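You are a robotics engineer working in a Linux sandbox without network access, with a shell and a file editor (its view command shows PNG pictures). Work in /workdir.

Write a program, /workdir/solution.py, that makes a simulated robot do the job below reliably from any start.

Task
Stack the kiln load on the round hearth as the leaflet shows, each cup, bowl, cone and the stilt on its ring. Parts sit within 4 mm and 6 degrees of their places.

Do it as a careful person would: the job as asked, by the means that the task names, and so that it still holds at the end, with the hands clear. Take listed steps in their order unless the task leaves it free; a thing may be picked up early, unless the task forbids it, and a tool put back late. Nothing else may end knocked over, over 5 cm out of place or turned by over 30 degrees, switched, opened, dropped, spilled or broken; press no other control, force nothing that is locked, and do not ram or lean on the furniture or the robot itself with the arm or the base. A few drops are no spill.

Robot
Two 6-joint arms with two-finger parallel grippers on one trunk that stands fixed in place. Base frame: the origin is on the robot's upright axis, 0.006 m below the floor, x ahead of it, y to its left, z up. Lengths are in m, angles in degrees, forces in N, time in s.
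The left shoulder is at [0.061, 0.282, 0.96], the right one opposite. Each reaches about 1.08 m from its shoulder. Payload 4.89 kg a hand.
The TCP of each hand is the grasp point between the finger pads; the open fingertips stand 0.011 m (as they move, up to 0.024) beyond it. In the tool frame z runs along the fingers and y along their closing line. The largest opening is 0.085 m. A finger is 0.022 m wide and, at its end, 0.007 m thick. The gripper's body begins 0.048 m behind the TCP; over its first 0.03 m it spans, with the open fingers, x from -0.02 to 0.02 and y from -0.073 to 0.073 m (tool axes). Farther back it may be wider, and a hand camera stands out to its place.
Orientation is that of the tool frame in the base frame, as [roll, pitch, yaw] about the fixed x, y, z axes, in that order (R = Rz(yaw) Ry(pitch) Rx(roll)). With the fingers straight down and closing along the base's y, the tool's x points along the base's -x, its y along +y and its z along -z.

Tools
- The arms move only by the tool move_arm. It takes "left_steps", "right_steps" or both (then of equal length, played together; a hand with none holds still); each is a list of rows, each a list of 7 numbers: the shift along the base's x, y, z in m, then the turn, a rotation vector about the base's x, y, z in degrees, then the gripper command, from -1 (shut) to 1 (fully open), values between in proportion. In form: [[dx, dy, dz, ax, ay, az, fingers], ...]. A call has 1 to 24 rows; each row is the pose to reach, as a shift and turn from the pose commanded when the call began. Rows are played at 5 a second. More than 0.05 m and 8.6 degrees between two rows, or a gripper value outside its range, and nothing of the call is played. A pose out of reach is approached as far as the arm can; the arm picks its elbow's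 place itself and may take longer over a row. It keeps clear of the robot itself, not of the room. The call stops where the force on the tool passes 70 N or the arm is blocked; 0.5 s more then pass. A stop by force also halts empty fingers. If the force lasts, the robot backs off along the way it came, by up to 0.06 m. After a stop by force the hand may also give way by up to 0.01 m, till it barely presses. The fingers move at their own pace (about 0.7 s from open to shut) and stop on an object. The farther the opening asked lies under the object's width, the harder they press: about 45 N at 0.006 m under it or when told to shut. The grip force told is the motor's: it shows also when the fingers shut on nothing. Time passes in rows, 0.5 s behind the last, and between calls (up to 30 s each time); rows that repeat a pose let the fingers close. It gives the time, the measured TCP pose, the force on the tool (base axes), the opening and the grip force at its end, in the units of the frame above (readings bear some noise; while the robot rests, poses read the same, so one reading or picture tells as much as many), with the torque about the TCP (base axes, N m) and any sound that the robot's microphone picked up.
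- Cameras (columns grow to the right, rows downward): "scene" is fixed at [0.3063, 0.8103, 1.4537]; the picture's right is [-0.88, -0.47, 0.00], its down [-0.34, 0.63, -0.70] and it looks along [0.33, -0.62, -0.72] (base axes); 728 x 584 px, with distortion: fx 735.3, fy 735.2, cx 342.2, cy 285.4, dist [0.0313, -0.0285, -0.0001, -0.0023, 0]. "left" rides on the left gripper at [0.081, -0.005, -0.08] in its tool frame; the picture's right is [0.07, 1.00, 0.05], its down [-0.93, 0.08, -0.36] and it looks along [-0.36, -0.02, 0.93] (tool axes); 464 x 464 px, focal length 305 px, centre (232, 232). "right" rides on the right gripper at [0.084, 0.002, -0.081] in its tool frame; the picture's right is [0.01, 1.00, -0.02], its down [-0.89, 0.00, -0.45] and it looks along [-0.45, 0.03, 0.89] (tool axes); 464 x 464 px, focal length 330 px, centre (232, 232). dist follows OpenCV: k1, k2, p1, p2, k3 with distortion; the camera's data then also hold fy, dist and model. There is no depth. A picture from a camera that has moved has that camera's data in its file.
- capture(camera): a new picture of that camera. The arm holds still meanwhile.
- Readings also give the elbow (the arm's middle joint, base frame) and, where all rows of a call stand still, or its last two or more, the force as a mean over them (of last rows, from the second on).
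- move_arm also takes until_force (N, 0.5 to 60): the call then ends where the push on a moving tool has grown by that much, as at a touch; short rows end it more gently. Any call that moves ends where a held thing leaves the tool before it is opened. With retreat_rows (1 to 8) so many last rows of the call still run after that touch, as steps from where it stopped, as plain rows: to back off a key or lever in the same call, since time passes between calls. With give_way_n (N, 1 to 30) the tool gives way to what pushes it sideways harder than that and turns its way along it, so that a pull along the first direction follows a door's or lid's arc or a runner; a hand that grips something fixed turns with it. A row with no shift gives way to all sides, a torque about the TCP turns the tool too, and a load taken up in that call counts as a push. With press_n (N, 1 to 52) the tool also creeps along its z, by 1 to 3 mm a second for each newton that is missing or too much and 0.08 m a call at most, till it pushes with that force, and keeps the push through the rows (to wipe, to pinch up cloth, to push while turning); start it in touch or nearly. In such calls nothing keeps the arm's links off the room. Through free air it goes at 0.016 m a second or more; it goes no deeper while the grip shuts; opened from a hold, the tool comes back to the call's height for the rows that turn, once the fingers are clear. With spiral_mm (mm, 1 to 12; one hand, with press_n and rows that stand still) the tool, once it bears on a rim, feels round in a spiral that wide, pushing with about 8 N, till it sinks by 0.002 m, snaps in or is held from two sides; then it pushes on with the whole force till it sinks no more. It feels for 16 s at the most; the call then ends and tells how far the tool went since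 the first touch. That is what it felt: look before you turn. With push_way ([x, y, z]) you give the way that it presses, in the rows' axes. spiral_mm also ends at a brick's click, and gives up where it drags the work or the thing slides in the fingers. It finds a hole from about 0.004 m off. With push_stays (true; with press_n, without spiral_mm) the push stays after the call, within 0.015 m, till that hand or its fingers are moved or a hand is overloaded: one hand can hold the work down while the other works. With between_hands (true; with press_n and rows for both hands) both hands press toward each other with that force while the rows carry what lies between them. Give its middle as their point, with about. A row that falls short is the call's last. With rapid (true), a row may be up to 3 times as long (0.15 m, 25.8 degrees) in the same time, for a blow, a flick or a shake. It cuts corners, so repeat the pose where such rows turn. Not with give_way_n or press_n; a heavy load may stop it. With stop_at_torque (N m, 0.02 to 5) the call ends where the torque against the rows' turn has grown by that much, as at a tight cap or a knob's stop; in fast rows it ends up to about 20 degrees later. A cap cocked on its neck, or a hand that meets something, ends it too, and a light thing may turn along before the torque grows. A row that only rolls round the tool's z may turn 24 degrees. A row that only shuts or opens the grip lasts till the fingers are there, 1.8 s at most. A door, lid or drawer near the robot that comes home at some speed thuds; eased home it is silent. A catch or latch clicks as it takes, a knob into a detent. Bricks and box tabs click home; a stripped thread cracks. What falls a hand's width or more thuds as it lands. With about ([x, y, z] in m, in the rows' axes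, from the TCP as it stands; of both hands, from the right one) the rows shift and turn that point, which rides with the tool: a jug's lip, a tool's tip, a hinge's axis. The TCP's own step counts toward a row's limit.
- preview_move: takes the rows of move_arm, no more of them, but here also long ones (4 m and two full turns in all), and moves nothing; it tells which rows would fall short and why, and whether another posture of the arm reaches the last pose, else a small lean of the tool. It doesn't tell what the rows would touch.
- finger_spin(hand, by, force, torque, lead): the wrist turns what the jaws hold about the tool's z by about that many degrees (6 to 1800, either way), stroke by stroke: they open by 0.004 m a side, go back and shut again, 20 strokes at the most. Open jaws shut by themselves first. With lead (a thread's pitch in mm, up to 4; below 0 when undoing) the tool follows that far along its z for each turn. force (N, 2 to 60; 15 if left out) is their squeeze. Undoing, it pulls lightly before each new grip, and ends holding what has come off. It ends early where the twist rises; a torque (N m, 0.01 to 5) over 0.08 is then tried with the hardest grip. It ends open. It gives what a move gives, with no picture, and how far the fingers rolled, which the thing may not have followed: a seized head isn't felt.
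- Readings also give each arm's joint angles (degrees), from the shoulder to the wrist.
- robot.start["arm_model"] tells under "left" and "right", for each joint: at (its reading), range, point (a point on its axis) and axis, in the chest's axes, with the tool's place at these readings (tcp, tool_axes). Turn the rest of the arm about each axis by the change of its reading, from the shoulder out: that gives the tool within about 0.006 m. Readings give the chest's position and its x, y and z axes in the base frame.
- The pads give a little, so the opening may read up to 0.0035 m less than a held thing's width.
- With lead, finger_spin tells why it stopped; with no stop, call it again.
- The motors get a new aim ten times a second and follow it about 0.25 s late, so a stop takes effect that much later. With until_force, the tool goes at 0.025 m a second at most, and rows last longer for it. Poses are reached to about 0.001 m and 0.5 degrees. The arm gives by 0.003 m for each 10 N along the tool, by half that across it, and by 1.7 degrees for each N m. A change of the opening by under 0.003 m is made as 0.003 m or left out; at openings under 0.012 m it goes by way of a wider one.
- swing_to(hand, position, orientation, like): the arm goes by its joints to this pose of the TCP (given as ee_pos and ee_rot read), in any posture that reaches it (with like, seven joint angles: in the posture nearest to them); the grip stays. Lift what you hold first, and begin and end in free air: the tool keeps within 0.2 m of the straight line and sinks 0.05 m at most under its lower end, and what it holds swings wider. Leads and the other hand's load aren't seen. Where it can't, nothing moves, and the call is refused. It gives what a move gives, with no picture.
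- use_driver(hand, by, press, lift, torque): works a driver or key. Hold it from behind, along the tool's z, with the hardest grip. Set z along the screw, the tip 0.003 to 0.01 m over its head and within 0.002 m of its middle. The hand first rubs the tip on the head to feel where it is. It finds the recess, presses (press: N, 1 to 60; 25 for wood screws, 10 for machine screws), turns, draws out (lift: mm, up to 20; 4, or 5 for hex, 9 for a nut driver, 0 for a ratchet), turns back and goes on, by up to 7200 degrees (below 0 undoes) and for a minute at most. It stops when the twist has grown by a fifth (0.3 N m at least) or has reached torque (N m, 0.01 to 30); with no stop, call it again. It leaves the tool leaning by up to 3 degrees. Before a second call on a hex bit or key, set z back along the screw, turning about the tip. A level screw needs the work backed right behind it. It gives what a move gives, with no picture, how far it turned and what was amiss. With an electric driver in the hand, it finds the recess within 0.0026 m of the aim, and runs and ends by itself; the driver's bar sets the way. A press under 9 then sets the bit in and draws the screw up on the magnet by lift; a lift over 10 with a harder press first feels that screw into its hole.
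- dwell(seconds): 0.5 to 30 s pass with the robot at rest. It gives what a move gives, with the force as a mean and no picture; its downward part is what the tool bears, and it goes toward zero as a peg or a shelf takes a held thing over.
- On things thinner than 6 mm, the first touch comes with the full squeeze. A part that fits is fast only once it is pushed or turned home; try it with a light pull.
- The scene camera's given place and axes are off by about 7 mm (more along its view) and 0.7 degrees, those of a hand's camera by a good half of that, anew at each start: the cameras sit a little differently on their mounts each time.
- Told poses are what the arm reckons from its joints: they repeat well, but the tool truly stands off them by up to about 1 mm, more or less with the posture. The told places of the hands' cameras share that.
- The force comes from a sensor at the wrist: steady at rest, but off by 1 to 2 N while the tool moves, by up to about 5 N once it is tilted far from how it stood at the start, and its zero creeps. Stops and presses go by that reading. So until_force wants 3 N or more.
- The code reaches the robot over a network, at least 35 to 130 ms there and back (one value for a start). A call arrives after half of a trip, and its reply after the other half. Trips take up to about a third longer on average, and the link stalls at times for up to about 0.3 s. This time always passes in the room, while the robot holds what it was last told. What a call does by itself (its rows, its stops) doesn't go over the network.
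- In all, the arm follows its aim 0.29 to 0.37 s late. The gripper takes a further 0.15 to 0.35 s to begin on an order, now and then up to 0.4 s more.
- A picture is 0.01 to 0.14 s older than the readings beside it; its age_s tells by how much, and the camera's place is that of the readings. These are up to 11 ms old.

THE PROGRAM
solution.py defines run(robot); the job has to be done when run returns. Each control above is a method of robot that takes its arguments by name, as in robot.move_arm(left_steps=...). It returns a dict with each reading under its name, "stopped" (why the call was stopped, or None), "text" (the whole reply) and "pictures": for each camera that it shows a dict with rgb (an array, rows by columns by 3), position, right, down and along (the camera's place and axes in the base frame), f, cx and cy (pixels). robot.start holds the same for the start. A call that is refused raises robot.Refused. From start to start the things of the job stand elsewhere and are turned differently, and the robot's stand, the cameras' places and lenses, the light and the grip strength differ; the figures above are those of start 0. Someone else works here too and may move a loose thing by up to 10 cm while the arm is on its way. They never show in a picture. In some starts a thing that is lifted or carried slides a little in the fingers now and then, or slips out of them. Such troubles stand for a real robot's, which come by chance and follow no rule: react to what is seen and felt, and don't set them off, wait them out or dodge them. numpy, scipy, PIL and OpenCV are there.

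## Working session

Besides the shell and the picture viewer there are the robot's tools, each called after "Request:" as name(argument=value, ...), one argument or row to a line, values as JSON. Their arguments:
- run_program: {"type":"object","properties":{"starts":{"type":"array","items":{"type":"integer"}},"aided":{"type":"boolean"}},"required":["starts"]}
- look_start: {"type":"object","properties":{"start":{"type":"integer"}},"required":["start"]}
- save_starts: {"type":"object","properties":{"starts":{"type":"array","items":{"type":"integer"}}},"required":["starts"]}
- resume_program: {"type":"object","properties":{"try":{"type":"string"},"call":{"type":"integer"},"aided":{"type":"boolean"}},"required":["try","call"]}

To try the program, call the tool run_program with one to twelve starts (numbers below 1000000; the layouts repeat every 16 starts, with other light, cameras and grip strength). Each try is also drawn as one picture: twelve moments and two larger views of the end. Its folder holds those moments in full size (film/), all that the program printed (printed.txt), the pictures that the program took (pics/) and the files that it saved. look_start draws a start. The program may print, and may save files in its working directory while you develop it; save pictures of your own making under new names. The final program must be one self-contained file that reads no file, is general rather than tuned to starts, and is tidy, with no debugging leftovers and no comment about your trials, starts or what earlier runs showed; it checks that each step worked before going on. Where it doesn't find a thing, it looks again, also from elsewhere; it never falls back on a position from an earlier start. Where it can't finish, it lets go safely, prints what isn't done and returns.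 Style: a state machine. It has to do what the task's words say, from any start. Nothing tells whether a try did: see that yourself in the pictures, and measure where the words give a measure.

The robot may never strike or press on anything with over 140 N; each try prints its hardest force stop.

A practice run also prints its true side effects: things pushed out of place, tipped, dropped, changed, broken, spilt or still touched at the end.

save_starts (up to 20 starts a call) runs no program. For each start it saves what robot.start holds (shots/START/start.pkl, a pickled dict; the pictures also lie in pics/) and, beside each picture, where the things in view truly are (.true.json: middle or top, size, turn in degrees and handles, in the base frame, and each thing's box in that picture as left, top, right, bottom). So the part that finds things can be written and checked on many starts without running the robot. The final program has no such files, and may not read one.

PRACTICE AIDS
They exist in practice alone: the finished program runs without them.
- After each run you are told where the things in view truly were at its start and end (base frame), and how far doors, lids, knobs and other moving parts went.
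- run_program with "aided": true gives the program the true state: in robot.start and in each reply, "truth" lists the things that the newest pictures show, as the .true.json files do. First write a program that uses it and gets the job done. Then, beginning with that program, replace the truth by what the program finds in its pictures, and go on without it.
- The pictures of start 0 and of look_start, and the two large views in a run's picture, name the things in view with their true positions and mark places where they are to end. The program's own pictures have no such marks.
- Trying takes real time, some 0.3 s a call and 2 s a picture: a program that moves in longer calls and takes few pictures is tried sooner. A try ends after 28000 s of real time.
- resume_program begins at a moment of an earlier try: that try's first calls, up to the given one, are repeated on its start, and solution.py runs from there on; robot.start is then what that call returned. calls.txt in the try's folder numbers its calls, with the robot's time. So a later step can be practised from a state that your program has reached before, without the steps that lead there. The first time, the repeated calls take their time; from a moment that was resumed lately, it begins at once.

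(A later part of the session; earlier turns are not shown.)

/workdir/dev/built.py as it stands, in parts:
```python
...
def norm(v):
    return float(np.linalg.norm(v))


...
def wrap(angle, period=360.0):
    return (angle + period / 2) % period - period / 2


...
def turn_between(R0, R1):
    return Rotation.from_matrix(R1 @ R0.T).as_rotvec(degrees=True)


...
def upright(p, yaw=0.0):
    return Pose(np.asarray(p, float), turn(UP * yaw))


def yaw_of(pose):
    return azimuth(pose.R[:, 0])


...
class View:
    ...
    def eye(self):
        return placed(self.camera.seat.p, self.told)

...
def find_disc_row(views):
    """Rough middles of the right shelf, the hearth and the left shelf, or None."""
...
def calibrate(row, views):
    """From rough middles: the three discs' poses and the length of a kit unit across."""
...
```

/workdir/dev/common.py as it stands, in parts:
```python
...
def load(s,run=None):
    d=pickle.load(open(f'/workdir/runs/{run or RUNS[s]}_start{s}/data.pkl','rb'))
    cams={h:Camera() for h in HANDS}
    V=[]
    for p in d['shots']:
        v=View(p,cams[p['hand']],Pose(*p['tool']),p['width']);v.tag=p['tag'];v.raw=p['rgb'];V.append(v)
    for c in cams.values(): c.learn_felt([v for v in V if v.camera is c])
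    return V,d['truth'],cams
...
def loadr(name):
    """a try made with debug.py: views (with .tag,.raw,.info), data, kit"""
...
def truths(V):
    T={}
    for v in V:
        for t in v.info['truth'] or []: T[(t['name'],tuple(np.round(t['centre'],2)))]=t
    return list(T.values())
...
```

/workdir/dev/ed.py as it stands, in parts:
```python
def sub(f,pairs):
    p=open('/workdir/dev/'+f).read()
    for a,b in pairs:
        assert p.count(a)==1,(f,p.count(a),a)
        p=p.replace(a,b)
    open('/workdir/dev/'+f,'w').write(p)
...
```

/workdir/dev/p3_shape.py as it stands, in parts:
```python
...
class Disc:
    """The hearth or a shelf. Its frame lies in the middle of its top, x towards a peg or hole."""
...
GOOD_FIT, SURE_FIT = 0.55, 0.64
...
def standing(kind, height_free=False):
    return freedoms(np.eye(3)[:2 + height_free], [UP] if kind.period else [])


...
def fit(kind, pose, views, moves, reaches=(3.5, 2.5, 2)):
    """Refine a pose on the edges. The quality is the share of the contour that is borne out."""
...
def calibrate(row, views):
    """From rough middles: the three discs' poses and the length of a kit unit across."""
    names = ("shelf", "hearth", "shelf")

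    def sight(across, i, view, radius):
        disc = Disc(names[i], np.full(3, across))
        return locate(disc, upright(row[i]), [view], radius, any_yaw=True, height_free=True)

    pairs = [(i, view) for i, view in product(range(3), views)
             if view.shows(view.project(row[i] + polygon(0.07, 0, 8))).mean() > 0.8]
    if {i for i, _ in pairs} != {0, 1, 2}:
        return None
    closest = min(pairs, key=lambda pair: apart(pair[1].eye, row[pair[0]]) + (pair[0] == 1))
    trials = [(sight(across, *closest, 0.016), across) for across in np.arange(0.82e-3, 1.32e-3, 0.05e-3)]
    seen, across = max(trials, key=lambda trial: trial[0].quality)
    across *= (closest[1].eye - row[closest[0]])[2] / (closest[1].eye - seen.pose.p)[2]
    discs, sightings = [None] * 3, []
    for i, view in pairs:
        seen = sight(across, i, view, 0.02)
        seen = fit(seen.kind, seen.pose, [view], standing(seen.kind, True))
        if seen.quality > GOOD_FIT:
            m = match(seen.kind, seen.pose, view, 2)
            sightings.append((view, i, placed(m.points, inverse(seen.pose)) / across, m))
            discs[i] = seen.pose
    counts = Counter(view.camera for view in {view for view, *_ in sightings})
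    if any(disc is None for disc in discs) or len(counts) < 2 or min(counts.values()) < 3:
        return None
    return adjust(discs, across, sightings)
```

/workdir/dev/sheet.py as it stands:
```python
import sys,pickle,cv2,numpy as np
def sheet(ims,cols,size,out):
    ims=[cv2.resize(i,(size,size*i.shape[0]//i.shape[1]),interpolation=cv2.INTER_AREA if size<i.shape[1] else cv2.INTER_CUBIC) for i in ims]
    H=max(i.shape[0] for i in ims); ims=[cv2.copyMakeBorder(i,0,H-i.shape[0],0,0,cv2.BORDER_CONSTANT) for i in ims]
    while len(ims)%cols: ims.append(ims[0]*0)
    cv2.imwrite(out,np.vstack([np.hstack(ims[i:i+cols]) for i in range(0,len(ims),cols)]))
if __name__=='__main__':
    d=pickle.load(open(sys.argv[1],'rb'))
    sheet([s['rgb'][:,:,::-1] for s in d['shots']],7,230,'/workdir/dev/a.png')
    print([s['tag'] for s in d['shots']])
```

```bash
cd /workdir && cat dev/p6_job.py
```

```text
# --------------------------------------------------------------------------
# The job
# --------------------------------------------------------------------------

class State(Enum):
    FIND_DISCS = auto()
    SURVEY = auto()
    CHOOSE = auto()
    SEARCH = auto()
    APPROACH = auto()
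    GRASP = auto()
    SET_DOWN = auto()
    CHECK = auto()
    INSPECT_LEVEL = auto()
    APPROACH_SHELF = auto()
    GRASP_SHELF = auto()
    LAY_SHELF = auto()
    CHECK_SHELF = auto()
    RECOVER = auto()
    FINISH = auto()
    DONE = auto()


def misplacement(part, place):
    """Shift seen from above, and turn, of a part against its place."""
    period = part.kind.period
    twist = abs(wrap(yaw_of(part.pose) - yaw_of(place), period)) if period else 0.0
    return apart(part.pose.p, place.p), max(twist, tilt_of(part.pose))


def tool_for(load, goal, near):
    """The tool pose, close to a planned one, that brings the load to its goal."""
    R = turn_onto(near.R @ load.pose.R[:, 2], goal.R[:, 2]) @ near.R
    if load.kind.period:
        twist = azimuth(goal.R.T @ R @ load.pose.R[:, 0])
        R = turn(-wrap(twist, load.kind.period) * goal.R[:, 2]) @ R
    return Pose(goal.p - R @ load.pose.p, R)


class Job:
    """The state machine. Each state's method does one step, checks it and names the next state."""

    MOST_STEPS, MOST_SETBACKS, MOST_ATTEMPTS = 600, 25, 6

    def __init__(self, robot):
        self.robot = robot
        self.arms = {hand: Arm(robot, hand) for hand in HANDS}
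        self.cameras = {hand: Camera() for hand in HANDS}
        self.planner = Planner(self.arms)
        self.world = None
        self.views, self.row = [], None
        self.move = self.load = self.watch = self.watch_drift = None
        self.focus = None
        self.rounds = Counter()

    def run(self):
        state = State.FIND_DISCS
        while state is not State.DONE:
            self.rounds["steps"] += 1
            if self.rounds["steps"] > self.MOST_STEPS or self.rounds["setbacks"] > self.MOST_SETBACKS:
                state = State.FINISH
            try:
                state = getattr(self, state.name.lower())()
            except (Setback, self.robot.Refused) as trouble:
                print(f"{state.name}: {trouble}")
                self.rounds["setbacks"] += 1
                state = State.DONE if state is State.FINISH else State.RECOVER

    # ---- Moving and looking

    @property
    def arm(self):
        return self.arms[self.move.hand]

    @staticmethod
    def go(arm, *path, **options):
        if not arm.move(*path, **options):
            raise Setback(f"the {arm.hand} arm did not get there ({arm.stopped or 'fell short'})")

    def travel(self, arm, goal, load=None):
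        self.go(arm, *self.planner.route(arm, goal, load), pace=0.6 if load else 1.0)

    def change_posture(self, arm, flipped):
        if arm.flipped != flipped:
            side = SIDE[arm.hand]
            place = np.array([0.66, 0.44 * side, max(1.05, self.world.bench + 0.36)])
            poses = {False: Pose(place, tool_axes(-45 * side, 30)),
                     True: Pose(place, tool_axes(15 * side, 65, 90 * side))}
            self.travel(arm, poses[arm.flipped])
            arm.swing(poses[flipped], flipped)
            if arm.flipped != flipped:
                raise Setback(f"the {arm.hand} arm did not change its posture")

    def rest(self, arm):
        if norm(arm.pose.p - rest_pose(arm.hand).p) > 0.03:
            self.change_posture(arm, False)
            self.travel(arm, rest_pose(arm.hand))

    def use(self, hand, flipped=False):
        """Ready an arm for work; the other one goes out of its way."""
        self.rest(self.arms[OTHER[hand]])
        self.change_posture(self.arms[hand], flipped)
        return self.arms[hand]

    def look(self, arm):
        picture = self.robot.capture(camera=arm.hand)["pictures"][arm.hand]
        return View(picture, self.cameras[arm.hand], arm.pose, arm.width)

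    def look_from(self, viewpoints):
        views = []
        for hand, tool in filter(None, viewpoints):
            arm = self.use(hand)
            self.go(arm, self.planner.raised(arm, arm.pose))
            arm.opening = FULL_OPENING
            self.travel(arm, tool)
            views.append(self.look(arm))
        return views

    # ---- Finding things

    def find_discs(self):
        """Look over the bench from high up for the hearth between its two shelves."""
        reaches = (0.8, 0.68, 0.92)
        if self.rounds["overviews"] == len(reaches):
            return State.FINISH
        x = reaches[self.rounds["overviews"]]
        self.rounds["overviews"] += 1
        for hand in HANDS:
            views = self.look_from(self.planner.viewpoint(np.array([x, y * SIDE[hand], 0.73]), 0.52, [hand])
                                   for y in (0.4, 0.2, 0.0))
            self.cameras[hand].learn_felt(views)
            self.views += views
        self.row = find_disc_row(self.views)
        return State.SURVEY if self.row else State.FIND_DISCS

    def survey(self):
        """See a shelf from all round with each camera to calibrate it, and look over all parts."""
        viewpoint, hearth = self.planner.viewpoint, self.row[1]
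        leftward = heading(azimuth(self.row[2] - self.row[0]))
        front = np.cross(UP, leftward)
        views = []
        for hand, shelf in (("right", self.row[0]), ("left", self.row[2])):
            spots = [hearth + SIDE[hand] * aside * leftward + ahead * front - 0.03 * UP
                     for aside, ahead in ((0.08, 0.19), (0.25, 0.2), (0.42, 0.19), (0.45, 0.0))]
            around = [((10,), (55, 45)), ((10,), (25, 35)), ((80, 60, 40), (25, 15)),
                      ((170,), (0, -10, -20)), ((260, 280, 300), (20, 30))]
            views += self.look_from([viewpoint(hearth, 0.28, [hand]),
                                     *(viewpoint(spot, 0.34, [hand]) for spot in spots),
                                     *(viewpoint(shelf, 0.26, [hand], *way) for way in around)])
        calibration = calibrate(self.row, views)
        if calibration is None:
            return State.FIND_DISCS
        self.world = self.planner.world = World(*calibration, self.views + views)
        return State.CHOOSE

    def search(self):
        """Look for missing parts: first around the last place of work, then over the whole bench."""
        world = self.world
        self.rounds["searches"] += 1
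        hearth = at_height(world.hearth.pose, world.bench).p
        places = [hearth + aside * world.rightward + behind * world.back
                  for aside, behind in product((-0.42, -0.2, 0.0, 0.2, 0.42), (-0.2, 0.04))]
        if self.focus is not None:
            places = [np.array([*self.focus[:2], world.bench])] + sorted(places, key=lambda p: apart(p, self.focus))
        for place in places[:2]:
            step = 0.05 * heading(90 + 60 * self.rounds["searches"])
            world.take_stock(self.look_from(
                self.planner.viewpoint(place + side * step, 0.31) or self.planner.viewpoint(place + side * step, 0.41)
                for side in (-1, 1)))
            if not world.missing():
                break
        return State.CHOOSE

    def choose(self):
        """Decide on the next move."""
        world = self.world
        if not world.open_slots:
            return State.FINISH
        slot = world.open_slots[0]
        at_hand = any(part.kind is slot.kind for part in world.loose)
        if not world.missing():
            self.rounds["searches"] = 0
        elif self.rounds["searches"] < (1 if at_hand else 2):
            return State.SEARCH
        self.move = None
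        if len(world.stacked) == 1 and self.rounds["fetches"] < 5:
            self.rounds["fetches"] += 1
            self.move = self.planner.fetch_out()
        self.move = self.move or self.planner.next_move(slot)
        if self.move is None or slot.attempts >= self.MOST_ATTEMPTS:
            return State.FINISH
        self.focus = self.move.part.middle
        return State.INSPECT_LEVEL if isinstance(self.move.part.kind, Disc) else State.APPROACH

    def still_there(self, before):
        """Whether the part of this move is where the move was planned for."""
        part = self.move.part
        shift, twist = apart(part.pose.p, before.p), norm(turn_between(before.R, part.pose.R))
        return part in self.world.loose and shift < 0.005 and twist < 10

    # ---- Holding and setting down

    def check_hold(self):
        arm = self.arm
        if arm.width < self.load.kind.width - 0.0045 or arm.squeeze < 8:
            raise Setback(f"the {self.load.kind.name} is not in the fingers")

    def take_hold(self):
        arm, part = self.arm, self.move.part
        self.load = Part(part.kind, compose(inverse(arm.pose), part.pose))
        self.world.loose.remove(part)
        arm.set_opening(part.kind.width - 0.007 if part.kind.width > 0.015 else 0)
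        self.check_hold()

    def let_go(self, play):
        """Open the fingers a little; the load is a loose part again."""
        arm, part = self.arm, self.move.part
        part.pose = compose(arm.pose, self.load.pose)
        arm.set_opening(part.kind.width + 2 * play)
        self.world.loose.append(part)
        self.load = None

    def lower(self, seat):
        """Sink gently until the load bears. Returns how far above its seat the tool stopped."""
        arm = self.arm
        heights = np.arange(arm.pose.p[2] - seat.p[2], -0.006, -0.001)
        arm.play([shifted(seat, UP * height) for height in heights], until_force=4)
        return arm.pose.p[2] - seat.p[2]

    def thread(self, seat, depth):
        """Lower the load over pins that enter it by a depth; where it catches, feel around."""
        for offset in [np.zeros(3), *polygon(0.0015, 0, 4), *polygon(0.003, 0, 6, first=45)]:
            self.go(self.arm, shifted(seat, offset + UP * (depth + 0.004)), pace=0.1, until_force=8)
            if self.lower(shifted(seat, offset)) < 0.004:
                return
            self.check_hold()
            self.go(self.arm, at_height(self.arm.pose, seat.p[2] + depth + 0.004), pace=0.1)
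        raise Setback(f"the {self.load.kind.name} does not go over its pins")

    def accept(self, slot, part):
        """Count a part as stacked if it sits well enough; the more tries, the less strictly."""
        shift, twist = misplacement(part, self.world.place_of(slot))
        allowed = (0.0023, 3.5) if slot.attempts < 3 else (0.0035, 5.0)
        if shift < allowed[0] and twist < allowed[1]:
            self.world.loose.remove(part)
            slot.part = part
        return slot.part is part

    # ---- Small parts

    def approach(self):
        """Go over the part and see that it and its neighbours are where they were."""
        arm, move = self.use(self.move.hand), self.move
        part, before = move.part, move.part.pose
        grip = compose(inverse(before), move.take.tool)
        self.world.take_stock(self.look_from([(move.hand, move.take.tool)]))
        if not self.still_there(before) or self.world.missing() and not self.rounds["searches"]:
            return State.CHOOSE
        arm.set_opening(open_width(part.kind))
        tool = compose(part.pose, grip)
        clear = part.top + 0.008 - placed(finger_points(arm.opening), tool)[:, 2].min()
        self.go(arm, shifted(tool, UP * clear), pace=0.4)
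        seen = self.world.look_for(part, [self.look(arm)], 0.004, share=0.4)
        if seen and seen.quality < GOOD_FIT - 0.1:
            self.world.loose.remove(part)
            return State.SEARCH
        part.pose = seen.pose if seen else part.pose
        self.go(arm, shifted(compose(part.pose, grip), UP * clear), compose(part.pose, grip), pace=0.1, until_force=6)
        return State.GRASP

    def grasp(self):
        """Close the fingers and carry the part to above its goal."""
        self.take_hold()
        self.travel(self.arm, tool_for(self.load, self.move.goal, self.move.put.tool), self.load)
        self.check_hold()
        return State.SET_DOWN

    def set_down(self):
        """See how the part hangs in the fingers, lower it until it bears, and let go."""
        arm, move, load = self.arm, self.move, self.load
        view = self.look(arm)
        held = compose(arm.pose, load.pose)
        x, y, z = arm.pose.R.T
        seen = fit(load.kind, held, [view], freedoms([x, z], [y]), (5, 3.5, 2.5, 2))
        goal = move.goal
        if move.slot:
            move.slot.attempts += 1
            goal = shifted(goal, self.world.drift(view.without([placed(load.kind.corners, held)])))
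        self.focus = goal.p
        seat = tool_for(load, goal, move.put.tool)
        depth = PEG_LENGTH * self.world.upwards if move.slot and "prop" in load.kind.name else 0.0
        self.go(arm, at_height(seat, arm.pose.p[2]), shifted(seat, UP * (depth + 0.012)), pace=0.3)
        self.check_hold()
        if depth:
            self.thread(seat, depth)
        else:
            self.lower(seat)
        self.let_go(FINGER_PLAY - 0.001)
        move.part.pose = goal
        return State.CHECK

    def check(self):
        """Rise and measure where the part stands."""
        arm, move = self.arm, self.move
        self.go(arm, self.planner.raised(arm, arm.pose), pace=0.4)
        arm.set_opening(FULL_OPENING)
        view = self.look(arm)
        seen = self.world.look_for(move.part, [view], 0.012, share=0.4)
        if seen is None or seen.quality < GOOD_FIT - 0.1:
            self.world.loose.remove(move.part)
            return State.SEARCH
        move.part.pose = seen.pose
        if move.slot:
            move.part.pose = shifted(seen.pose, -self.world.drift(view))
            self.accept(move.slot, move.part)
        return State.CHOOSE

    # ---- Shelves

    def inspect_level(self):
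        """Before a level is covered, see all of it from where the other hand will watch."""
        world, move = self.world, self.move
        holder = np.vstack([move.put.body + [0, 0, rise, 0] for rise in (0, 0.06)])
        watches = (self.planner.viewpoint(move.goal.p + 0.03 * UP, distance, [OTHER[move.hand]], (15, 45, 75),
                                          beside=holder) for distance in (0.27, 0.32, 0.37))
        self.watch = next(filter(None, watches), None)
        if self.watch is None:
            return State.FINISH
        view, = self.look_from([self.watch])
        self.watch_drift = world.drift(view)
        for slot in world.slots:
            seen = slot.level == move.slot.level and slot.part and world.look_for(slot.part, [view])
            if seen and (seen.quality < 0.4
                         or apart(seen.pose.p - self.watch_drift, world.place_of(slot).p) > 0.004):
                world.loose.append(slot.part)
                slot.part = None
                slot.attempts += 1
        return State.APPROACH_SHELF if world.open_slots[0] is move.slot else State.CHOOSE

    def approach_shelf(self):
        """See that the shelf and the parts along the hand's way in are where they were."""
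        world, move = self.world, self.move
        before = {part: part.pose.p for part in world.loose}
        rim = move.take.tool.p
        views = self.look_from([self.planner.viewpoint(rim, 0.33, [move.hand])
                                or self.planner.viewpoint(rim, 0.4, [move.hand])])
        world.take_stock(views)
        seen = world.look_for(move.part, views, 0.02, share=0.4)
        if seen and seen.quality > GOOD_FIT:
            grip = compose(inverse(move.part.pose), move.take.tool)
            move.part.pose = seen.pose
            self.move = move._replace(take=move.take._replace(tool=compose(seen.pose, grip)))
        unchanged = all(part in world.loose and apart(part.pose.p, p) < 0.004 for part, p in before.items())
        return State.GRASP_SHELF if unchanged else State.CHOOSE

    def grasp_shelf(self):
        """Pinch the rim, lift the shelf level and carry it to above the pins."""
        move = self.move
        arm, tool = self.use(move.hand, flipped=True), move.take.tool
        arm.opening = SHELF_ENTRY_OPENING
        self.travel(arm, backed(tool))
        self.go(arm, backed(tool), tool, pace=0.1, until_force=8)
        self.take_hold()
        self.go(arm, *shelf_lift(tool), pace=0.25)
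        self.check_hold()
        self.load.pose = compose(inverse(move.put.tool), move.goal)
        self.travel(arm, move.put.tool, self.load)
        self.check_hold()
        return State.LAY_SHELF

    def see_shelf(self, pose, radius):
        """The pose of the shelf at the holding hand, as the watching hand sees it."""
        kind, arm = self.move.part.kind, self.arm
        view = self.look(self.arms[self.watch[0]]).without(
            [placed(block, arm.pose) for block in finger_blocks(arm.width)])
        poses = [Pose(pose.p, turn(UP * yaw) @ pose.R) for yaw in range(-12, 13, 3)]
        poses = best_poses(kind, poses, lattice(radius, 0.0015), [view], count=2)
        seen = best_fit(kind, poses, [view], freedoms(np.eye(3), np.eye(3)))
        seen = fit(kind, seen.pose, [view], freedoms(np.eye(3), np.eye(3)))
        if seen.quality < GOOD_FIT:
            raise Setback("the shelf is not seen over the stack")
        return shifted(seen.pose, -self.watch_drift)

    def lay_shelf(self):
        """With the other hand watching, bring the holes over the pins and lower the shelf."""
        world, arm, move = self.world, self.arm, self.move
        self.travel(self.arms[self.watch[0]], self.watch[1])
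        move.slot.attempts += 1
        self.focus = move.goal.p
        props = [slot for slot in world.slots if slot.level == move.slot.level and "prop" in slot.kind.name]
        goal = shifted(move.goal, np.mean([slot.part.pose.p - world.place_of(slot).p for slot in props], axis=0))
        depth = PIN_LENGTH * world.upwards
        for _ in range(4):
            self.load.pose = compose(inverse(arm.pose), self.see_shelf(compose(arm.pose, self.load.pose), 0.015))
            seat = tool_for(self.load, goal, move.put.tool)
            ready = shifted(seat, UP * (depth + 0.006))
            if norm(ready.p - arm.pose.p) < 0.002 and norm(turn_between(ready.R, arm.pose.R)) < 1:
                break
            self.go(arm, at_height(seat, max(arm.pose.p[2], ready.p[2])), ready, pace=0.2)
        self.thread(seat, depth)
        self.let_go(SHELF_PLAY)
        return State.CHECK_SHELF

    def check_shelf(self):
        """Draw the hand back and see that the shelf lies flat on its props."""
        arm, move = self.arm, self.move
        self.go(arm, shifted(arm.pose, -SHELF_RETREAT * heading(azimuth(arm.pose.R[:, 2]))), pace=0.1)
        pose = self.see_shelf(move.goal, 0.006)
        move.part.pose = pose
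        if tilt_of(pose) < 2 and abs(pose.p[2] - move.goal.p[2]) < 0.004:
            move.part.pose = upright(pose.p, yaw_of(pose))
            self.accept(move.slot, move.part)
        self.rest(self.arms[self.watch[0]])
        return State.CHOOSE

    # ---- Trouble and the end

    def recover(self):
        """After a setback, free the hand and look at the bench again."""
        if self.world is None:
            return State.FIND_DISCS
        arm = self.arm
        self.focus = arm.pose.p
        if self.load and arm.width > self.load.kind.width - 0.0045:
            return State.FINISH
        self.load = None
        self.go(arm, self.planner.raised(arm, arm.pose, flipped=arm.flipped), pace=0.3)
        return State.SEARCH

    def finish(self):
        """Say what is not done, and take the hands away."""
        if self.world is None:
            print("Not done: the hearth and the shelves were not found, so nothing is stacked.")
        elif self.world.open_slots:
            print("Not done:", ", ".join(map(str, self.world.open_slots)))
        else:
            print("The kiln load is stacked.")
        for arm in sorted(self.arms.values(), key=lambda arm: -arm.pose.p[2]):
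            self.rest(arm)
        return State.DONE


def run(robot):
    Job(robot).run()
```

```bash
cd /workdir && cat dev/debug.py dev/build.sh dev/common.py dev/summ.py dev/ed.py; nproc; free -g
```

```text
# ---- development logging
import pickle, time, traceback, sys
_log = None; _shots = []; _t = [0.0]
def _w(*a):
    _log.write('%6.1f ' % _t[0] + ' '.join(str(x) for x in a) + '\n'); _log.flush()
def _mm(v): return str(np.round(np.asarray(v) * 1e3, 1).tolist()).replace(' ', '')
class _Robot:
    def __init__(s, r): s.r = r; s.start = r.start; s.Refused = r.Refused; s.n = 0; s.truth = None
    def __getattr__(s, n):
        def f(**k):
            s.n += 1
            o = getattr(s.r, n)(**k); _t[0] = o.get('t', _t[0]); s.truth = o.get('truth', s.truth)
            if n == 'capture': s.pic = o['pictures'][k['camera']]
            else:
                h = k.get('hand') or ('left' if 'left_steps' in k else 'right')
                _w('      #%d' % s.n, n, h[0], len(k.get(h + '_steps', [])), k.get('until_force', ''), _mm(o[h + '_ee_pos']), 'F', o[h + '_force'], 'w', o[h + '_width'], o[h + '_grasp_force'])
            for l in o['text'].split('\n'):
                if l and not l.startswith(('left_', 'right_', 'chest', 't:', 'taken')) and 'joints allow' not in l and 'truth' not in l: _w('   >>', l[:260])
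            return o
        return f
def _patch():
    def state(name):
        old = getattr(Job, name)
        def f(self):
            m = self.move
            _w(name.upper(), '' if m is None or name in ('choose',) else '%s %s %s' % (m.part.kind.name, m.hand, 'slot' if m.slot else 'PARK'))
            r = old(self)
            if name == 'survey' and self.world:
                w = self.world; _w('  world', _mm(w.hearth.pose.p), 'yaw %.1f' % yaw_of(w.hearth.pose), _mm([w.across * 100, w.upwards * 100, w.bench]), 'missing', {k.name: n for k, n in w.missing().items()})
            if name == 'choose' and self.move and r.name not in ('SEARCH', 'FINISH'):
                m = self.move; _w('  plan', m.part.kind.name, _mm(m.part.pose.p), 'tilt %.0f' % tilt_of(m.part.pose), '->', _mm(m.goal.p), 'lean %.0f %.0f cost %.1f' % (angle_between(m.take.tool.R[:, 2], -UP), angle_between(m.put.tool.R[:, 2], -UP), m.cost))
            return r
        setattr(Job, name, f)
    for s in State:
        if s.name != 'DONE': state(s.name.lower())
    look = Job.look
    def look2(self, arm):
        v = look(self, arm); p = dict(self.robot.pic); v.index = len(_shots)
        w = self.world
        p.update(hand=arm.hand, tag=[f.name for f in traceback.extract_stack() if f.name.upper() in State.__members__][-1], tool=tuple(arm.pose), width=arm.width, truth=self.robot.truth, call=self.robot.n,
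                 load=self.load and (self.load.kind.name, tuple(self.load.pose)), part=self.move and (self.move.part.kind.name, tuple(self.move.part.pose)),
                 stacked=w and [(q.kind.name, tuple(q.pose)) for q in w.stacked], loose=w and [(q.kind.name, tuple(q.pose)) for q in w.loose])
        _shots.append(p); _w('    pic', v.index, '#%d' % self.robot.n); return v
    Job.look = look2
    lf = World.look_for
    def lf2(self, part, views, *a, **k):
        r = lf(self, part, views, *a, **k); who = sys._getframe(1).f_code.co_name
        if who not in ('take_stock', 'newcomers') or (r and (r.quality < 0.66 if who == 'take_stock' else r.quality > 0.55)):
            _w('    look_for', who, part.kind.name, _mm(part.pose.p), r and 'q%.2f d%s yaw%.1f' % (r.quality, _mm(r.pose.p - part.pose.p), wrap(yaw_of(r.pose) - yaw_of(part.pose))))
        return r
    World.look_for = lf2
    ft = fit
    def fit2(kind, pose, views, *a, **k):
        r = ft(kind, pose, views, *a, **k); who = sys._getframe(1).f_code.co_name
        if who in ('drift', 'set_down', 'see_shelf', 'see_load'): _w('    fit', who, kind.name, 'q%.2f' % r.quality, _mm(r.pose.p - pose.p), np.round(turn_between(pose.R, r.pose.R), 1), *([_mm(r.pose.p), 'tilt %.1f yaw %.1f' % (tilt_of(r.pose), yaw_of(r.pose))] if who == 'see_shelf' else []))
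        return r
    globals()['fit'] = fit2
    lo = Job.lower
    def lo2(self, *a, **k):
        r = lo(self, *a, **k); _w('    lowered', _mm(r)); return r
    Job.lower = lo2
    ac = Job.accept
    def ac2(self, slot, part):
        e = misplacement(part, self.world.place_of(slot)); r = ac(self, slot, part); _w('  accept', slot, r, '%.1fmm %.1fdeg' % (e[0] * 1e3, e[1]), _mm(part.pose.p)); return r
    Job.accept = ac2
def run(robot):
    global _log
    _log = open('log.txt', 'w'); _patch(); t0 = time.time()
    job = Job(_Robot(robot))
    try: job.run()
    except Exception: _w(traceback.format_exc()); print(traceback.format_exc()[-600:])
    w = job.world
    pickle.dump(dict(shots=_shots, seat={h: tuple(c.seat) for h, c in job.cameras.items()}, felt={h: c.felt for h, c in job.cameras.items()},
                     world=w and dict(across=w.across, upwards=w.upwards, hearth=tuple(w.hearth.pose), bench=w.bench, stands=w.stands, slots=[(s.kind.name, s.level, tuple(s.offset), s.part and tuple(s.part.pose)) for s in w.slots])), open('data.pkl', 'wb'))
    print('calls', job.robot.n, 'pics', len(_shots), 'real %.0f s' % (time.time() - t0))
#!/bin/bash
cd /workdir/dev
if [ "$1" = final ]; then cat p[0-9]_*.py > ../solution.py; else cat p[0-9]_*.py debug.py $1 > ../solution.py; fi
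python3 -m py_compile ../solution.py && wc -l ../solution.py
import sys,pickle,glob,json,time
sys.path.insert(0,'/workdir/dev')
src=''.join(open(f).read() for f in sorted(glob.glob('/workdir/dev/p[0-9]_*.py')))
open('/workdir/dev/built.py','w').write(src)
from built import *
from sheet import sheet
np.set_printoptions(precision=4,suppress=True,linewidth=200)
RUNS={0:'004',**{s:'005' for s in (1,2,3,4,8,10,12,14)}}
def load(s,run=None):
    d=pickle.load(open(f'/workdir/runs/{run or RUNS[s]}_start{s}/data.pkl','rb'))
    cams={h:Camera() for h in HANDS}
    V=[]
    for p in d['shots']:
        v=View(p,cams[p['hand']],Pose(*p['tool']),p['width']);v.tag=p['tag'];v.raw=p['rgb'];V.append(v)
    for c in cams.values(): c.learn_felt([v for v in V if v.camera is c])
    return V,d['truth'],cams
def overlay(v,items,zoom=None,size=464):
    px=[v.project(outline(k,p,v)[0]) for k,p in items]
    if zoom: c=(px[0].max(0)+px[0].min(0))/2;z=size/np.ptp(px[0],axis=0).max()/zoom
    else: c=np.array([232,232]);z=size/464
    im=cv2.warpAffine(v.raw[:,:,::-1].copy(),np.array([[z,0,size/2-z*c[0]],[0,z,size/2-z*c[1]]]),(size,size),flags=cv2.INTER_CUBIC)
    for q in (np.vstack(px) if px else []): cv2.circle(im,tuple(np.round((q-c)*z+size/2).astype(int).tolist()),1 if zoom else 0,(255,0,255),-1)
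    return im
def loadc(s,run=None):
    V,T,cams=load(s,run);c=pickle.load(open(f'/workdir/dev/cal{s}.pkl','rb'))
    for h in HANDS: cams[h].seat=Pose(*c['seat'][h])
    discs=[Pose(*d) for d in c['discs']]
    return V,T,discs,build_kit(c['ac'],c['sz']),discs[1].p[2]-30*c['sz'],c
def feet_of(discs,tz):
    feet=discs[1].p*[1,1,0]+UP*tz+lattice(0.62,0.004);back=np.cross(unit(discs[2].p-discs[0].p),UP)
    feet=feet[np.abs((feet-discs[1].p)@back+.07)<.3]
    for d in discs: feet=feet[apart(feet,d.p)>.08]
    return feet
def loadr(name):
    """a try made with debug.py: views (with .tag,.raw,.info), data, kit"""
    d=pickle.load(open(glob.glob(f'/workdir/runs/{name}/data.pkl')[0],'rb'))
    cams={h:Camera() for h in HANDS}
    for h in HANDS: cams[h].seat=Pose(*d['seat'][h]);cams[h].felt=d['felt'][h]
    V=[]
    for p in d['shots']:
        v=View(p,cams[p['hand']],Pose(*p['tool']),p['width']);v.tag=p['tag'];v.raw=p['rgb'];v.info=p;V.append(v)
    w=d['world'];d['cams']=cams
    return V,d,w and build_kit(w['across'],w['upwards'])
def truths(V):
    T={}
    for v in V:
        for t in v.info['truth'] or []: T[(t['name'],tuple(np.round(t['centre'],2)))]=t
    return list(T.values())
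def groundpic(w):
    g=w.ground;im=np.full(g.distance.shape+(3,),255,np.uint8)
    def px(p): return np.round((p-g.middle)[...,:2]/g.CELL+g.HALF).astype(int)
    q=px(g.standing_room);im[q[:,1],q[:,0]]=(170,220,170)
    im[g.distance<0]=(80,80,200)
    q=px(g.parking_room);im[q[:,1],q[:,0]]=0
    for p in w.loose+w.stacked: cv2.circle(im,tuple(px(p.middle).tolist()),int(p.kind.radius/g.CELL),(200,0,0),1)
    return np.ascontiguousarray(im.transpose(1,0,2)[::-1,::-1])
import sys,re,glob
def summ(d,full):
    L=open(d+'/log.txt').read().split('\n');rows=[];cur=None
    for l in L:
        t,s=l[:6],l[7:].strip()
        if s.startswith('plan'):
            m=re.match(r'plan (.*?) \[.*tilt (\d+).*lean (\d+) (\d+) cost (.*)',s);cur=[t,m[1],'L'+m[3],'c'+m[5]]+(['!tilt'+m[2]] if int(m[2])>5 else []);rows.append(cur)
        elif s.startswith('world'): rows.append([t,s]+(['!'] if '{}' not in s else []))
        elif s.startswith(('SEARCH','RECOVER','Traceback')): cur=[t,'!'+s[:9]];rows.append(cur)
        elif s.startswith('>>') and 'as much as was asked' not in s:
            if cur is None: cur=[t];rows.append(cur)
            cur.append('!'+s[3:110])
        elif cur is None: continue
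        elif s.startswith(('APPROACH ','APPROACH_SHELF')): cur.append(s.split()[-2][0]+('' if s.endswith('slot') else ' PARK'))
        elif s.startswith('look_for'):
            m=re.search(r'q([\d.]+) d(\S+)',s);who=s.split()[1]
            if who=='inspect_level': cur.append('i'+(m[1][1:] if m else '-'))
            else: cur.append(who[:3]+(':'+s.split()[2] if who in('take_stock','newcomers') else '')+(m[1][1:] if m and m[1]<'1' else '1' if m else '-'))
        elif s.startswith(('fit set_down','fit see_load')): cur.append('hand'+re.sub(r' +',' ',s[s.index(' q')+2:]))
        elif s.startswith('lowered'): cur.append(('!' if float(s.split()[1])>3 or float(s.split()[1])<-3 else '')+'low'+s.split()[1])
        elif s.startswith('accept'): m=re.search(r'(True|False) (\S+) (\S+)',s);cur.append(('OK ' if m[1]=='True' else '!NO ')+m[2]+' '+m[3])
    print('==',d,len(rows),'rows')
    for r in rows:
        s=' '.join(r)
        if full or '!' in s or 'OK' not in s and 'PARK' not in s and 'world' not in s: print(s[:420])
full='-a' in sys.argv
for a in sys.argv[1:]:
    if a!='-a':
        for d in sorted(glob.glob('/workdir/runs/'+a+('' if 'start' in a else '_*'))): summ(d,full)
def sub(f,pairs):
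    p=open('/workdir/dev/'+f).read()
    for a,b in pairs:
        assert p.count(a)==1,(f,p.count(a),a)
        p=p.replace(a,b)
    open('/workdir/dev/'+f,'w').write(p)
def cut(f,a,b,new):
    p=open('/workdir/dev/'+f).read()
    i=p.index(a);j=p.index(b,i) if b else len(p)
    open('/workdir/dev/'+f,'w').write(p[:i]+new+p[j:])
2
               total        used        free      shared  buff/cache   available
Mem:               3           0           3           0           0           3
Swap:              0           0           0
```

```bash
cd /workdir/dev && export OMP_NUM_THREADS=1 && cat > t_cal.py <<'E'
from common import *
import built
for name in sys.argv[1:]:
    V,d,kit=loadr(name)
    T=truths(V[:26])
    for c in d['cams'].values(): c.seat=upright(np.zeros(3))
    hi=[v for v in V if v.tag=='find_discs'];su=[v for v in V if v.tag=='survey']
    t=time.time();row=find_disc_row(hi)
    print('==',name,len(hi),len(su),np.round(row,3).tolist())
    for tt in T:
        if 'shelf' in tt['name'] or 'hearth' in tt['name']: print('  ',tt['name'],tt['centre'],tt.get('size'),tt.get('turn',tt.get('yaw')))
    old=built.fit
    def f2(kind,pose,views,*a,**k):
        r=old(kind,pose,views,*a,**k)
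        if sys._getframe(1).f_code.co_name=='calibrate': print('     ',V.index(views[0]),views[0].info['hand'][0],kind.name,np.round(r.pose.p*1e3,1),'%.1f q%.2f'%(yaw_of(r.pose)%120,r.quality),'d %.2f'%norm(views[0].eye-r.pose.p))
        return r
    built.fit=f2
    discs,across=built.calibrate(row,su);built.fit=old
    print('  ',[(np.round(p.p*1e3,1).tolist(),round(yaw_of(p)%120,1)) for p in discs],across*1e3,'%.1fs'%(time.time()-t))
    for h,c in d['cams'].items(): print('  ',h,np.round(c.seat.p*1e3,1),np.round(turn_between(np.eye(3),c.seat.R),2))
E
python3 t_cal.py 009_start3 009_start7
```

```text
== 009_start3 6 19 [[0.895, -0.45, 0.738], [0.87, -0.224, 0.738], [0.942, -0.021, 0.738]]
   kiln shelf [0.945, -0.021, 0.736] [0.166, 0.169, 0.01] -110.0
   kiln shelf [0.897, -0.454, 0.736] [0.166, 0.169, 0.01] -76.0
      11 r shelf [ 899.4 -449.6  738.9] 13.5 q1.00 d 0.26
      12 r shelf [ 897.7 -449.9  738. ] 13.5 q1.00 d 0.26
      13 r shelf [ 893.1 -452.2  737.9] 13.5 q1.00 d 0.26
      14 r shelf [ 896.9 -457.8  737.9] 13.5 q1.00 d 0.26
      15 r shelf [ 901.1 -455.3  738. ] 13.5 q1.00 d 0.26
      6 r hearth [ 874.  -223.4  724.8] 103.4 q1.00 d 0.29
      16 l hearth [ 872.4 -226.5  732. ] 103.5 q1.00 d 0.29
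      21 l shelf [941.8 -20.4 743.9] 99.7 q1.00 d 0.25
      22 l shelf [943.  -21.5 745.4] 99.8 q1.00 d 0.25
      23 l shelf [943.3 -20.6 745.5] 99.8 q1.00 d 0.25
      24 l shelf [944.1 -19.2 745.9] 99.9 q1.00 d 0.26
   [([897.2, -454.0, 741.8], 13.6), ([875.3, -227.4, 727.5], 103.5), ([945.2, -21.1, 741.5], 99.8)] 1.0054687501669104 3.9s
   left [-0.2 -0.3 -3.6] [ 0.28 -0.23 -0.04]
   right [  4.1   1.5 -11.6] [ 0.08  0.02 -0.13]
== 009_start7 6 20 [[0.91, -0.119, 0.762], [0.899, 0.111, 0.762], [0.835, 0.371, 0.762]]
   kiln shelf [0.835, 0.369, 0.759] [0.164, 0.167, 0.009] -90.0
   kiln shelf [0.908, -0.127, 0.759] [0.164, 0.167, 0.009] -69.0
      8 r shelf [ 912.2 -118.2  760.5] 20.7 q1.00 d 0.36
      11 r shelf [ 909.4 -120.   764.6] 20.8 q1.00 d 0.26
      12 r shelf [ 909.3 -120.1  762.1] 20.7 q1.00 d 0.26
      13 r shelf [ 902.3 -122.9  762. ] 20.8 q1.00 d 0.26
      14 r shelf [ 905.3 -132.1  760.4] 20.7 q1.00 d 0.26
      15 r shelf [ 914.7 -125.7  761.8] 20.7 q1.00 d 0.26
      6 r hearth [900.1 112.8 745. ] 65.3 q1.00 d 0.30
      16 l hearth [901.6 107.6 746.9] 65.3 q1.00 d 0.30
      18 l shelf [838.4 372.5 762.9] 0.1 q1.00 d 0.35
      21 l shelf [834.7 370.5 763.6] 0.1 q1.00 d 0.26
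      22 l shelf [834.7 370.9 763.9] 0.1 q1.00 d 0.26
      23 l shelf [836.2 369.9 764.1] 0.1 q1.00 d 0.26
      24 l shelf [835.7 367.9 764.6] 0.1 q1.00 d 0.26
      25 l shelf [833.8 368.3 764.1] 0.1 q1.00 d 0.26
   [([908.0, -126.5, 763.3], 20.6), ([900.9, 106.1, 748.8], 65.5), ([836.7, 370.4, 762.3], 15.3)] 0.9763973751808175 4.4s
   left [ 0.8 -0.   1.3] [ 0.03  0.1  -0.92]
   right [3.5 4.1 3.2] [-0.17  0.24  0.16]
```

```bash
cd /workdir/dev && export OMP_NUM_THREADS=1 && python3 - <<'E'
from ed import *
sub('p3_shape.py',[("""        seen = fit(seen.kind, seen.pose, [view], standing(seen.kind, True))
        if seen.quality > GOOD_FIT:
""","""        yaw = yaw_of((discs[i] or seen.pose))
        yaw += wrap(yaw_of(seen.pose) - yaw, Disc.period)
        seen = fit(seen.kind, upright(seen.pose.p, yaw), [view], standing(seen.kind, True))
        if seen.quality > GOOD_FIT:
""".replace("((discs[i] or seen.pose))","(discs[i] or seen.pose)"))])
E
sed -i 's/built.calibrate(row,su)/built.calibrate(row,hi+su)/' t_cal.py
python3 t_cal.py 009_start3 009_start5; python3 t_cal.py 008_start0 009_start{1,2,4,6,7,8} | grep -v '^      '; for s in 0 1 2 3 4 8; do python3 -c "
import pickle,numpy as np
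c=pickle.load(open('cal$s.pkl','rb'));print($s,c['ac'],c['sz'],{h:np.round(c['seat'][h][0]*1e3,1) for h in c['seat']})"; done
```

```text
== 009_start3 6 19 [[0.895, -0.45, 0.738], [0.87, -0.224, 0.738], [0.942, -0.021, 0.738]]
   kiln shelf [0.945, -0.021, 0.736] [0.166, 0.169, 0.01] -110.0
   kiln shelf [0.897, -0.454, 0.736] [0.166, 0.169, 0.01] -76.0
      3 r shelf [ 895.1 -449.8  741.8] 13.5 q1.00 d 0.53
      4 r shelf [ 893.6 -448.1  741.2] 13.5 q1.00 d 0.58
      11 r shelf [ 899.4 -449.6  738.9] 13.5 q1.00 d 0.26
      12 r shelf [ 897.7 -449.9  738. ] 13.5 q1.00 d 0.26
      13 r shelf [ 893.1 -452.2  737.9] 13.5 q1.00 d 0.26
      14 r shelf [ 896.9 -457.8  737.9] 13.5 q1.00 d 0.26
      15 r shelf [ 901.1 -455.3  738. ] 13.5 q1.00 d 0.26
      2 l hearth [ 870.9 -225.7  735.2] 103.5 q0.92 d 0.55
      3 r hearth [ 874.4 -225.   727.4] 103.4 q1.00 d 0.56
      4 r hearth [ 872.5 -223.6  727.6] 103.4 q1.00 d 0.53
      5 r hearth [ 871.3 -222.6  727.1] 103.4 q1.00 d 0.57
      6 r hearth [ 874.  -223.4  724.8] 103.4 q1.00 d 0.29
      16 l hearth [ 872.4 -226.5  732. ] 103.5 q1.00 d 0.29
      1 l shelf [939.4 -19.9 749.8] 99.9 q0.89 d 0.55
      2 l shelf [939.7 -21.5 749.6] 99.9 q0.95 d 0.52
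      4 r shelf [942.2 -19.8 741.3] 99.6 q1.00 d 0.57
      5 r shelf [940.9 -18.1 741.2] 99.7 q1.00 d 0.54
      21 l shelf [941.8 -20.4 743.9] 99.7 q1.00 d 0.25
      22 l shelf [943.  -21.5 745.4] 99.8 q1.00 d 0.25
      23 l shelf [943.3 -20.6 745.5] 99.8 q1.00 d 0.25
      24 l shelf [944.1 -19.2 745.9] 99.9 q1.00 d 0.26
   [([897.2, -453.9, 741.6], 13.7), ([875.1, -227.3, 728.3], 103.6), ([945.1, -21.1, 741.6], 99.9)] 0.9842625231606364 5.0s
   left [-0.1 -0.8  1.9] [ 0.17 -0.25 -0.11]
   right [ 4.1  1.3 -5.6] [ 0.06 -0.01 -0.19]
== 009_start5 6 18 [[1.015, -0.052, 0.722], [0.925, 0.179, 0.722], [0.867, 0.394, 0.722]]
   kiln shelf [0.87, 0.397, 0.73] [0.182, 0.185, 0.009] -99.0
   kiln shelf [1.012, -0.052, 0.73] [0.182, 0.185, 0.009] -52.0
      1 l shelf [1009.1  -55.   722.4] 38.1 q1.00 d 0.64
      2 l shelf [1008.5  -53.2  722. ] 38.1 q1.00 d 0.57
      4 r shelf [1017.   -49.   734.6] 38.0 q0.97 d 0.57
      5 r shelf [1016.6  -49.   733.5] 38.0 q0.99 d 0.56
      11 r shelf [1015.4  -50.3  735.1] 38.0 q1.00 d 0.25
      12 r shelf [1014.8  -50.4  732.7] 38.0 q1.00 d 0.25
      13 r shelf [1010.3  -50.3  730.7] 38.1 q0.99 d 0.25
      0 l hearth [927.3 175.  706.6] 103.9 q1.00 d 0.61
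      1 l hearth [926.2 177.3 706.1] 103.8 q1.00 d 0.56
      2 l hearth [926.  179.6 704.5] 103.8 q1.00 d 0.58
      5 r hearth [934.1 183.8 718. ] 103.8 q1.00 d 0.57
      6 r hearth [932.2 182.5 718. ] 103.8 q1.00 d 0.28
      14 l hearth [925.6 177.9 706.3] 103.8 q1.00 d 0.30
      0 l shelf [867.3 393.3 722.6] 111.4 q1.00 d 0.53
      1 l shelf [866.3 395.1 721.4] 111.6 q1.00 d 0.56
      19 l shelf [873.5 392.1 722.9] 111.4 q1.00 d 0.26
      20 l shelf [866.9 394.  722. ] 111.4 q1.00 d 0.26
      21 l shelf [865.6 398.7 722. ] 111.5 q1.00 d 0.26
      22 l shelf [876.2 401.7 723.9] 111.5 q1.00 d 0.26
      23 l shelf [873.9 394.7 722.4] 111.5 q1.00 d 0.26
   [([1011.3, -51.3, 734.8], 38.0), ([928.9, 180.2, 719.5], 103.8), ([869.6, 397.1, 734.8], 111.4)] 1.0755461997958986 4.7s
   left [ -2.9  -2.7 -10.8] [-0.14 -0.08  0.05]
   right [-0.8  2.1  0.1] [-0.35 -0.01 -0.01]
== 008_start0 6 20 [[0.895, -0.09, 0.714], [0.86, 0.134, 0.714], [0.834, 0.449, 0.714]]
   kiln shelf [0.838, 0.443, 0.717] [0.188, 0.191, 0.01] -116.0
   kiln shelf [0.896, -0.092, 0.717] [0.188, 0.191, 0.01] -64.0
   [([896.0, -93.5, 722.2], 25.8), ([864.4, 129.0, 707.3], 97.7), ([837.4, 442.1, 721.6], 93.9)] 1.1159345196518664 5.0s
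   left [ 0.5 -4.2  1. ] [0.13 0.27 0.23]
   right [ 2.9 -1.7  3. ] [-0.17  0.27 -0.4 ]
== 009_start1 6 20 [[0.954, -0.237, 0.798], [0.87, 0.061, 0.798], [0.826, 0.335, 0.798]]
   kiln shelf [0.829, 0.341, 0.802] [0.185, 0.188, 0.011] -96.0
   kiln shelf [0.948, -0.237, 0.802] [0.185, 0.188, 0.011] -60.0
   [([948.3, -237.1, 808.3], 30.0), ([874.5, 64.1, 792.9], 14.7), ([828.8, 341.1, 808.0], 113.7)] 1.0933203672020764 4.9s
   left [-2.3 -1.1 -7. ] [ 0.07 -0.56 -0.25]
   right [-1.7 -2.4  8.9] [-0.13 -0.14  0.26]
== 009_start2 6 20 [[0.934, -0.271, 0.754], [0.919, -0.062, 0.754], [0.91, 0.148, 0.754]]
   kiln shelf [0.91, 0.148, 0.759] [0.162, 0.164, 0.009] -124.0
   kiln shelf [0.933, -0.27, 0.759] [0.162, 0.164, 0.009] -81.0
   [([932.3, -270.9, 763.1], 9.4), ([922.0, -64.3, 748.3], 90.1), ([909.8, 147.8, 763.5], 86.1)] 0.9608000772882144 5.2s
   left [ -0.8   0.3 -11.8] [0.13 0.13 0.  ]
   right [-1.  -0.4  3.6] [ 0.15  0.03 -0.04]
== 009_start4 6 19 [[0.843, -0.545, 0.838], [0.869, -0.206, 0.838], [0.946, 0.03, 0.838]]
   kiln shelf [0.944, 0.029, 0.843] [0.185, 0.187, 0.01] -134.0
   kiln shelf [0.842, -0.545, 0.843] [0.185, 0.187, 0.01] -81.0
   [([842.0, -545.3, 848.4], 9.3), ([869.4, -206.7, 831.6], 13.4), ([943.9, 28.5, 848.3], 76.4)] 1.0911075451706063 5.6s
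   left [ 0.  -2.7  3.7] [ 0.03 -0.   -0.69]
   right [ 1.9  2.3 -3.4] [ 0.08  0.07 -0.32]
== 009_start6 6 20 [[0.779, -0.407, 0.758], [0.813, -0.131, 0.758], [0.915, 0.075, 0.758]]
   kiln shelf [0.909, 0.073, 0.758] [0.169, 0.171, 0.009] -119.0
   kiln shelf [0.773, -0.405, 0.758] [0.169, 0.171, 0.009] -72.0
   [([773.4, -406.0, 763.0], 18.0), ([808.5, -131.0, 747.4], 113.8), ([908.9, 72.7, 762.4], 90.8)] 0.9978324648809404 5.2s
   left [ 3.7 -0.2  4.1] [-0.14  0.01 -0.27]
   right [-2.1  3.2  2.8] [-0.25 -0.07  0.  ]
== 009_start7 6 20 [[0.91, -0.119, 0.762], [0.899, 0.111, 0.762], [0.835, 0.371, 0.762]]
   kiln shelf [0.835, 0.369, 0.759] [0.164, 0.167, 0.009] -90.0
   kiln shelf [0.908, -0.127, 0.759] [0.164, 0.167, 0.009] -69.0
   [([908.0, -126.4, 763.4], 20.6), ([901.1, 106.1, 747.5], 65.1), ([835.0, 369.2, 763.8], 119.8)] 0.9700295463089137 5.1s
   left [ 1.1 -0.6  5.9] [0.03 0.06 0.28]
   right [2.5 4.7 4.8] [-0.03  0.45  0.16]
== 009_start8 6 20 [[0.827, -0.416, 0.754], [0.85, -0.162, 0.754], [0.911, 0.107, 0.754]]
   kiln shelf [0.909, 0.105, 0.752] [0.172, 0.175, 0.01] -136.0
   kiln shelf [0.821, -0.413, 0.752] [0.172, 0.175, 0.01] -91.0
   [([821.3, -413.5, 756.2], 118.5), ([846.8, -162.5, 743.2], 91.7), ([909.0, 105.4, 756.5], 74.3)] 1.0182673528426704 4.9s
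   left [-0.  -3.1  0.1] [-0.16 -0.02 -0.17]
   right [-3.6  1.3  6.5] [-0.42  0.06 -0.23]
0 0.0011130928532355046 0.001 {'left': array([ 0.7, -4.1,  1.4]), 'right': array([ 3.1, -1.2,  3.6])}
1 0.0010931464162728037 0.0011250000000000001 {'left': array([-2. , -0.6, -6.6]), 'right': array([-1.9, -2.4,  9.6])}
2 0.0009568594766675108 0.000875 {'left': array([ -0.2,  -0.1, -10.6]), 'right': array([-1.3,  0.1,  4.8])}
3 0.0009822396356706138 0.0009886363636363636 {'left': array([ 0.1, -0.4,  2.1]), 'right': array([ 4.5,  1.1, -5.3])}
4 0.0010904274330229475 0.0010454545454545454 {'left': array([-0.1, -2.4,  4.1]), 'right': array([ 1.6,  2.2, -3.8])}
8 0.0010169615396811017 0.0009886363636363636 {'left': array([-0.5, -2. ,  0.2]), 'right': array([-2.5,  0.9,  6.3])}
```

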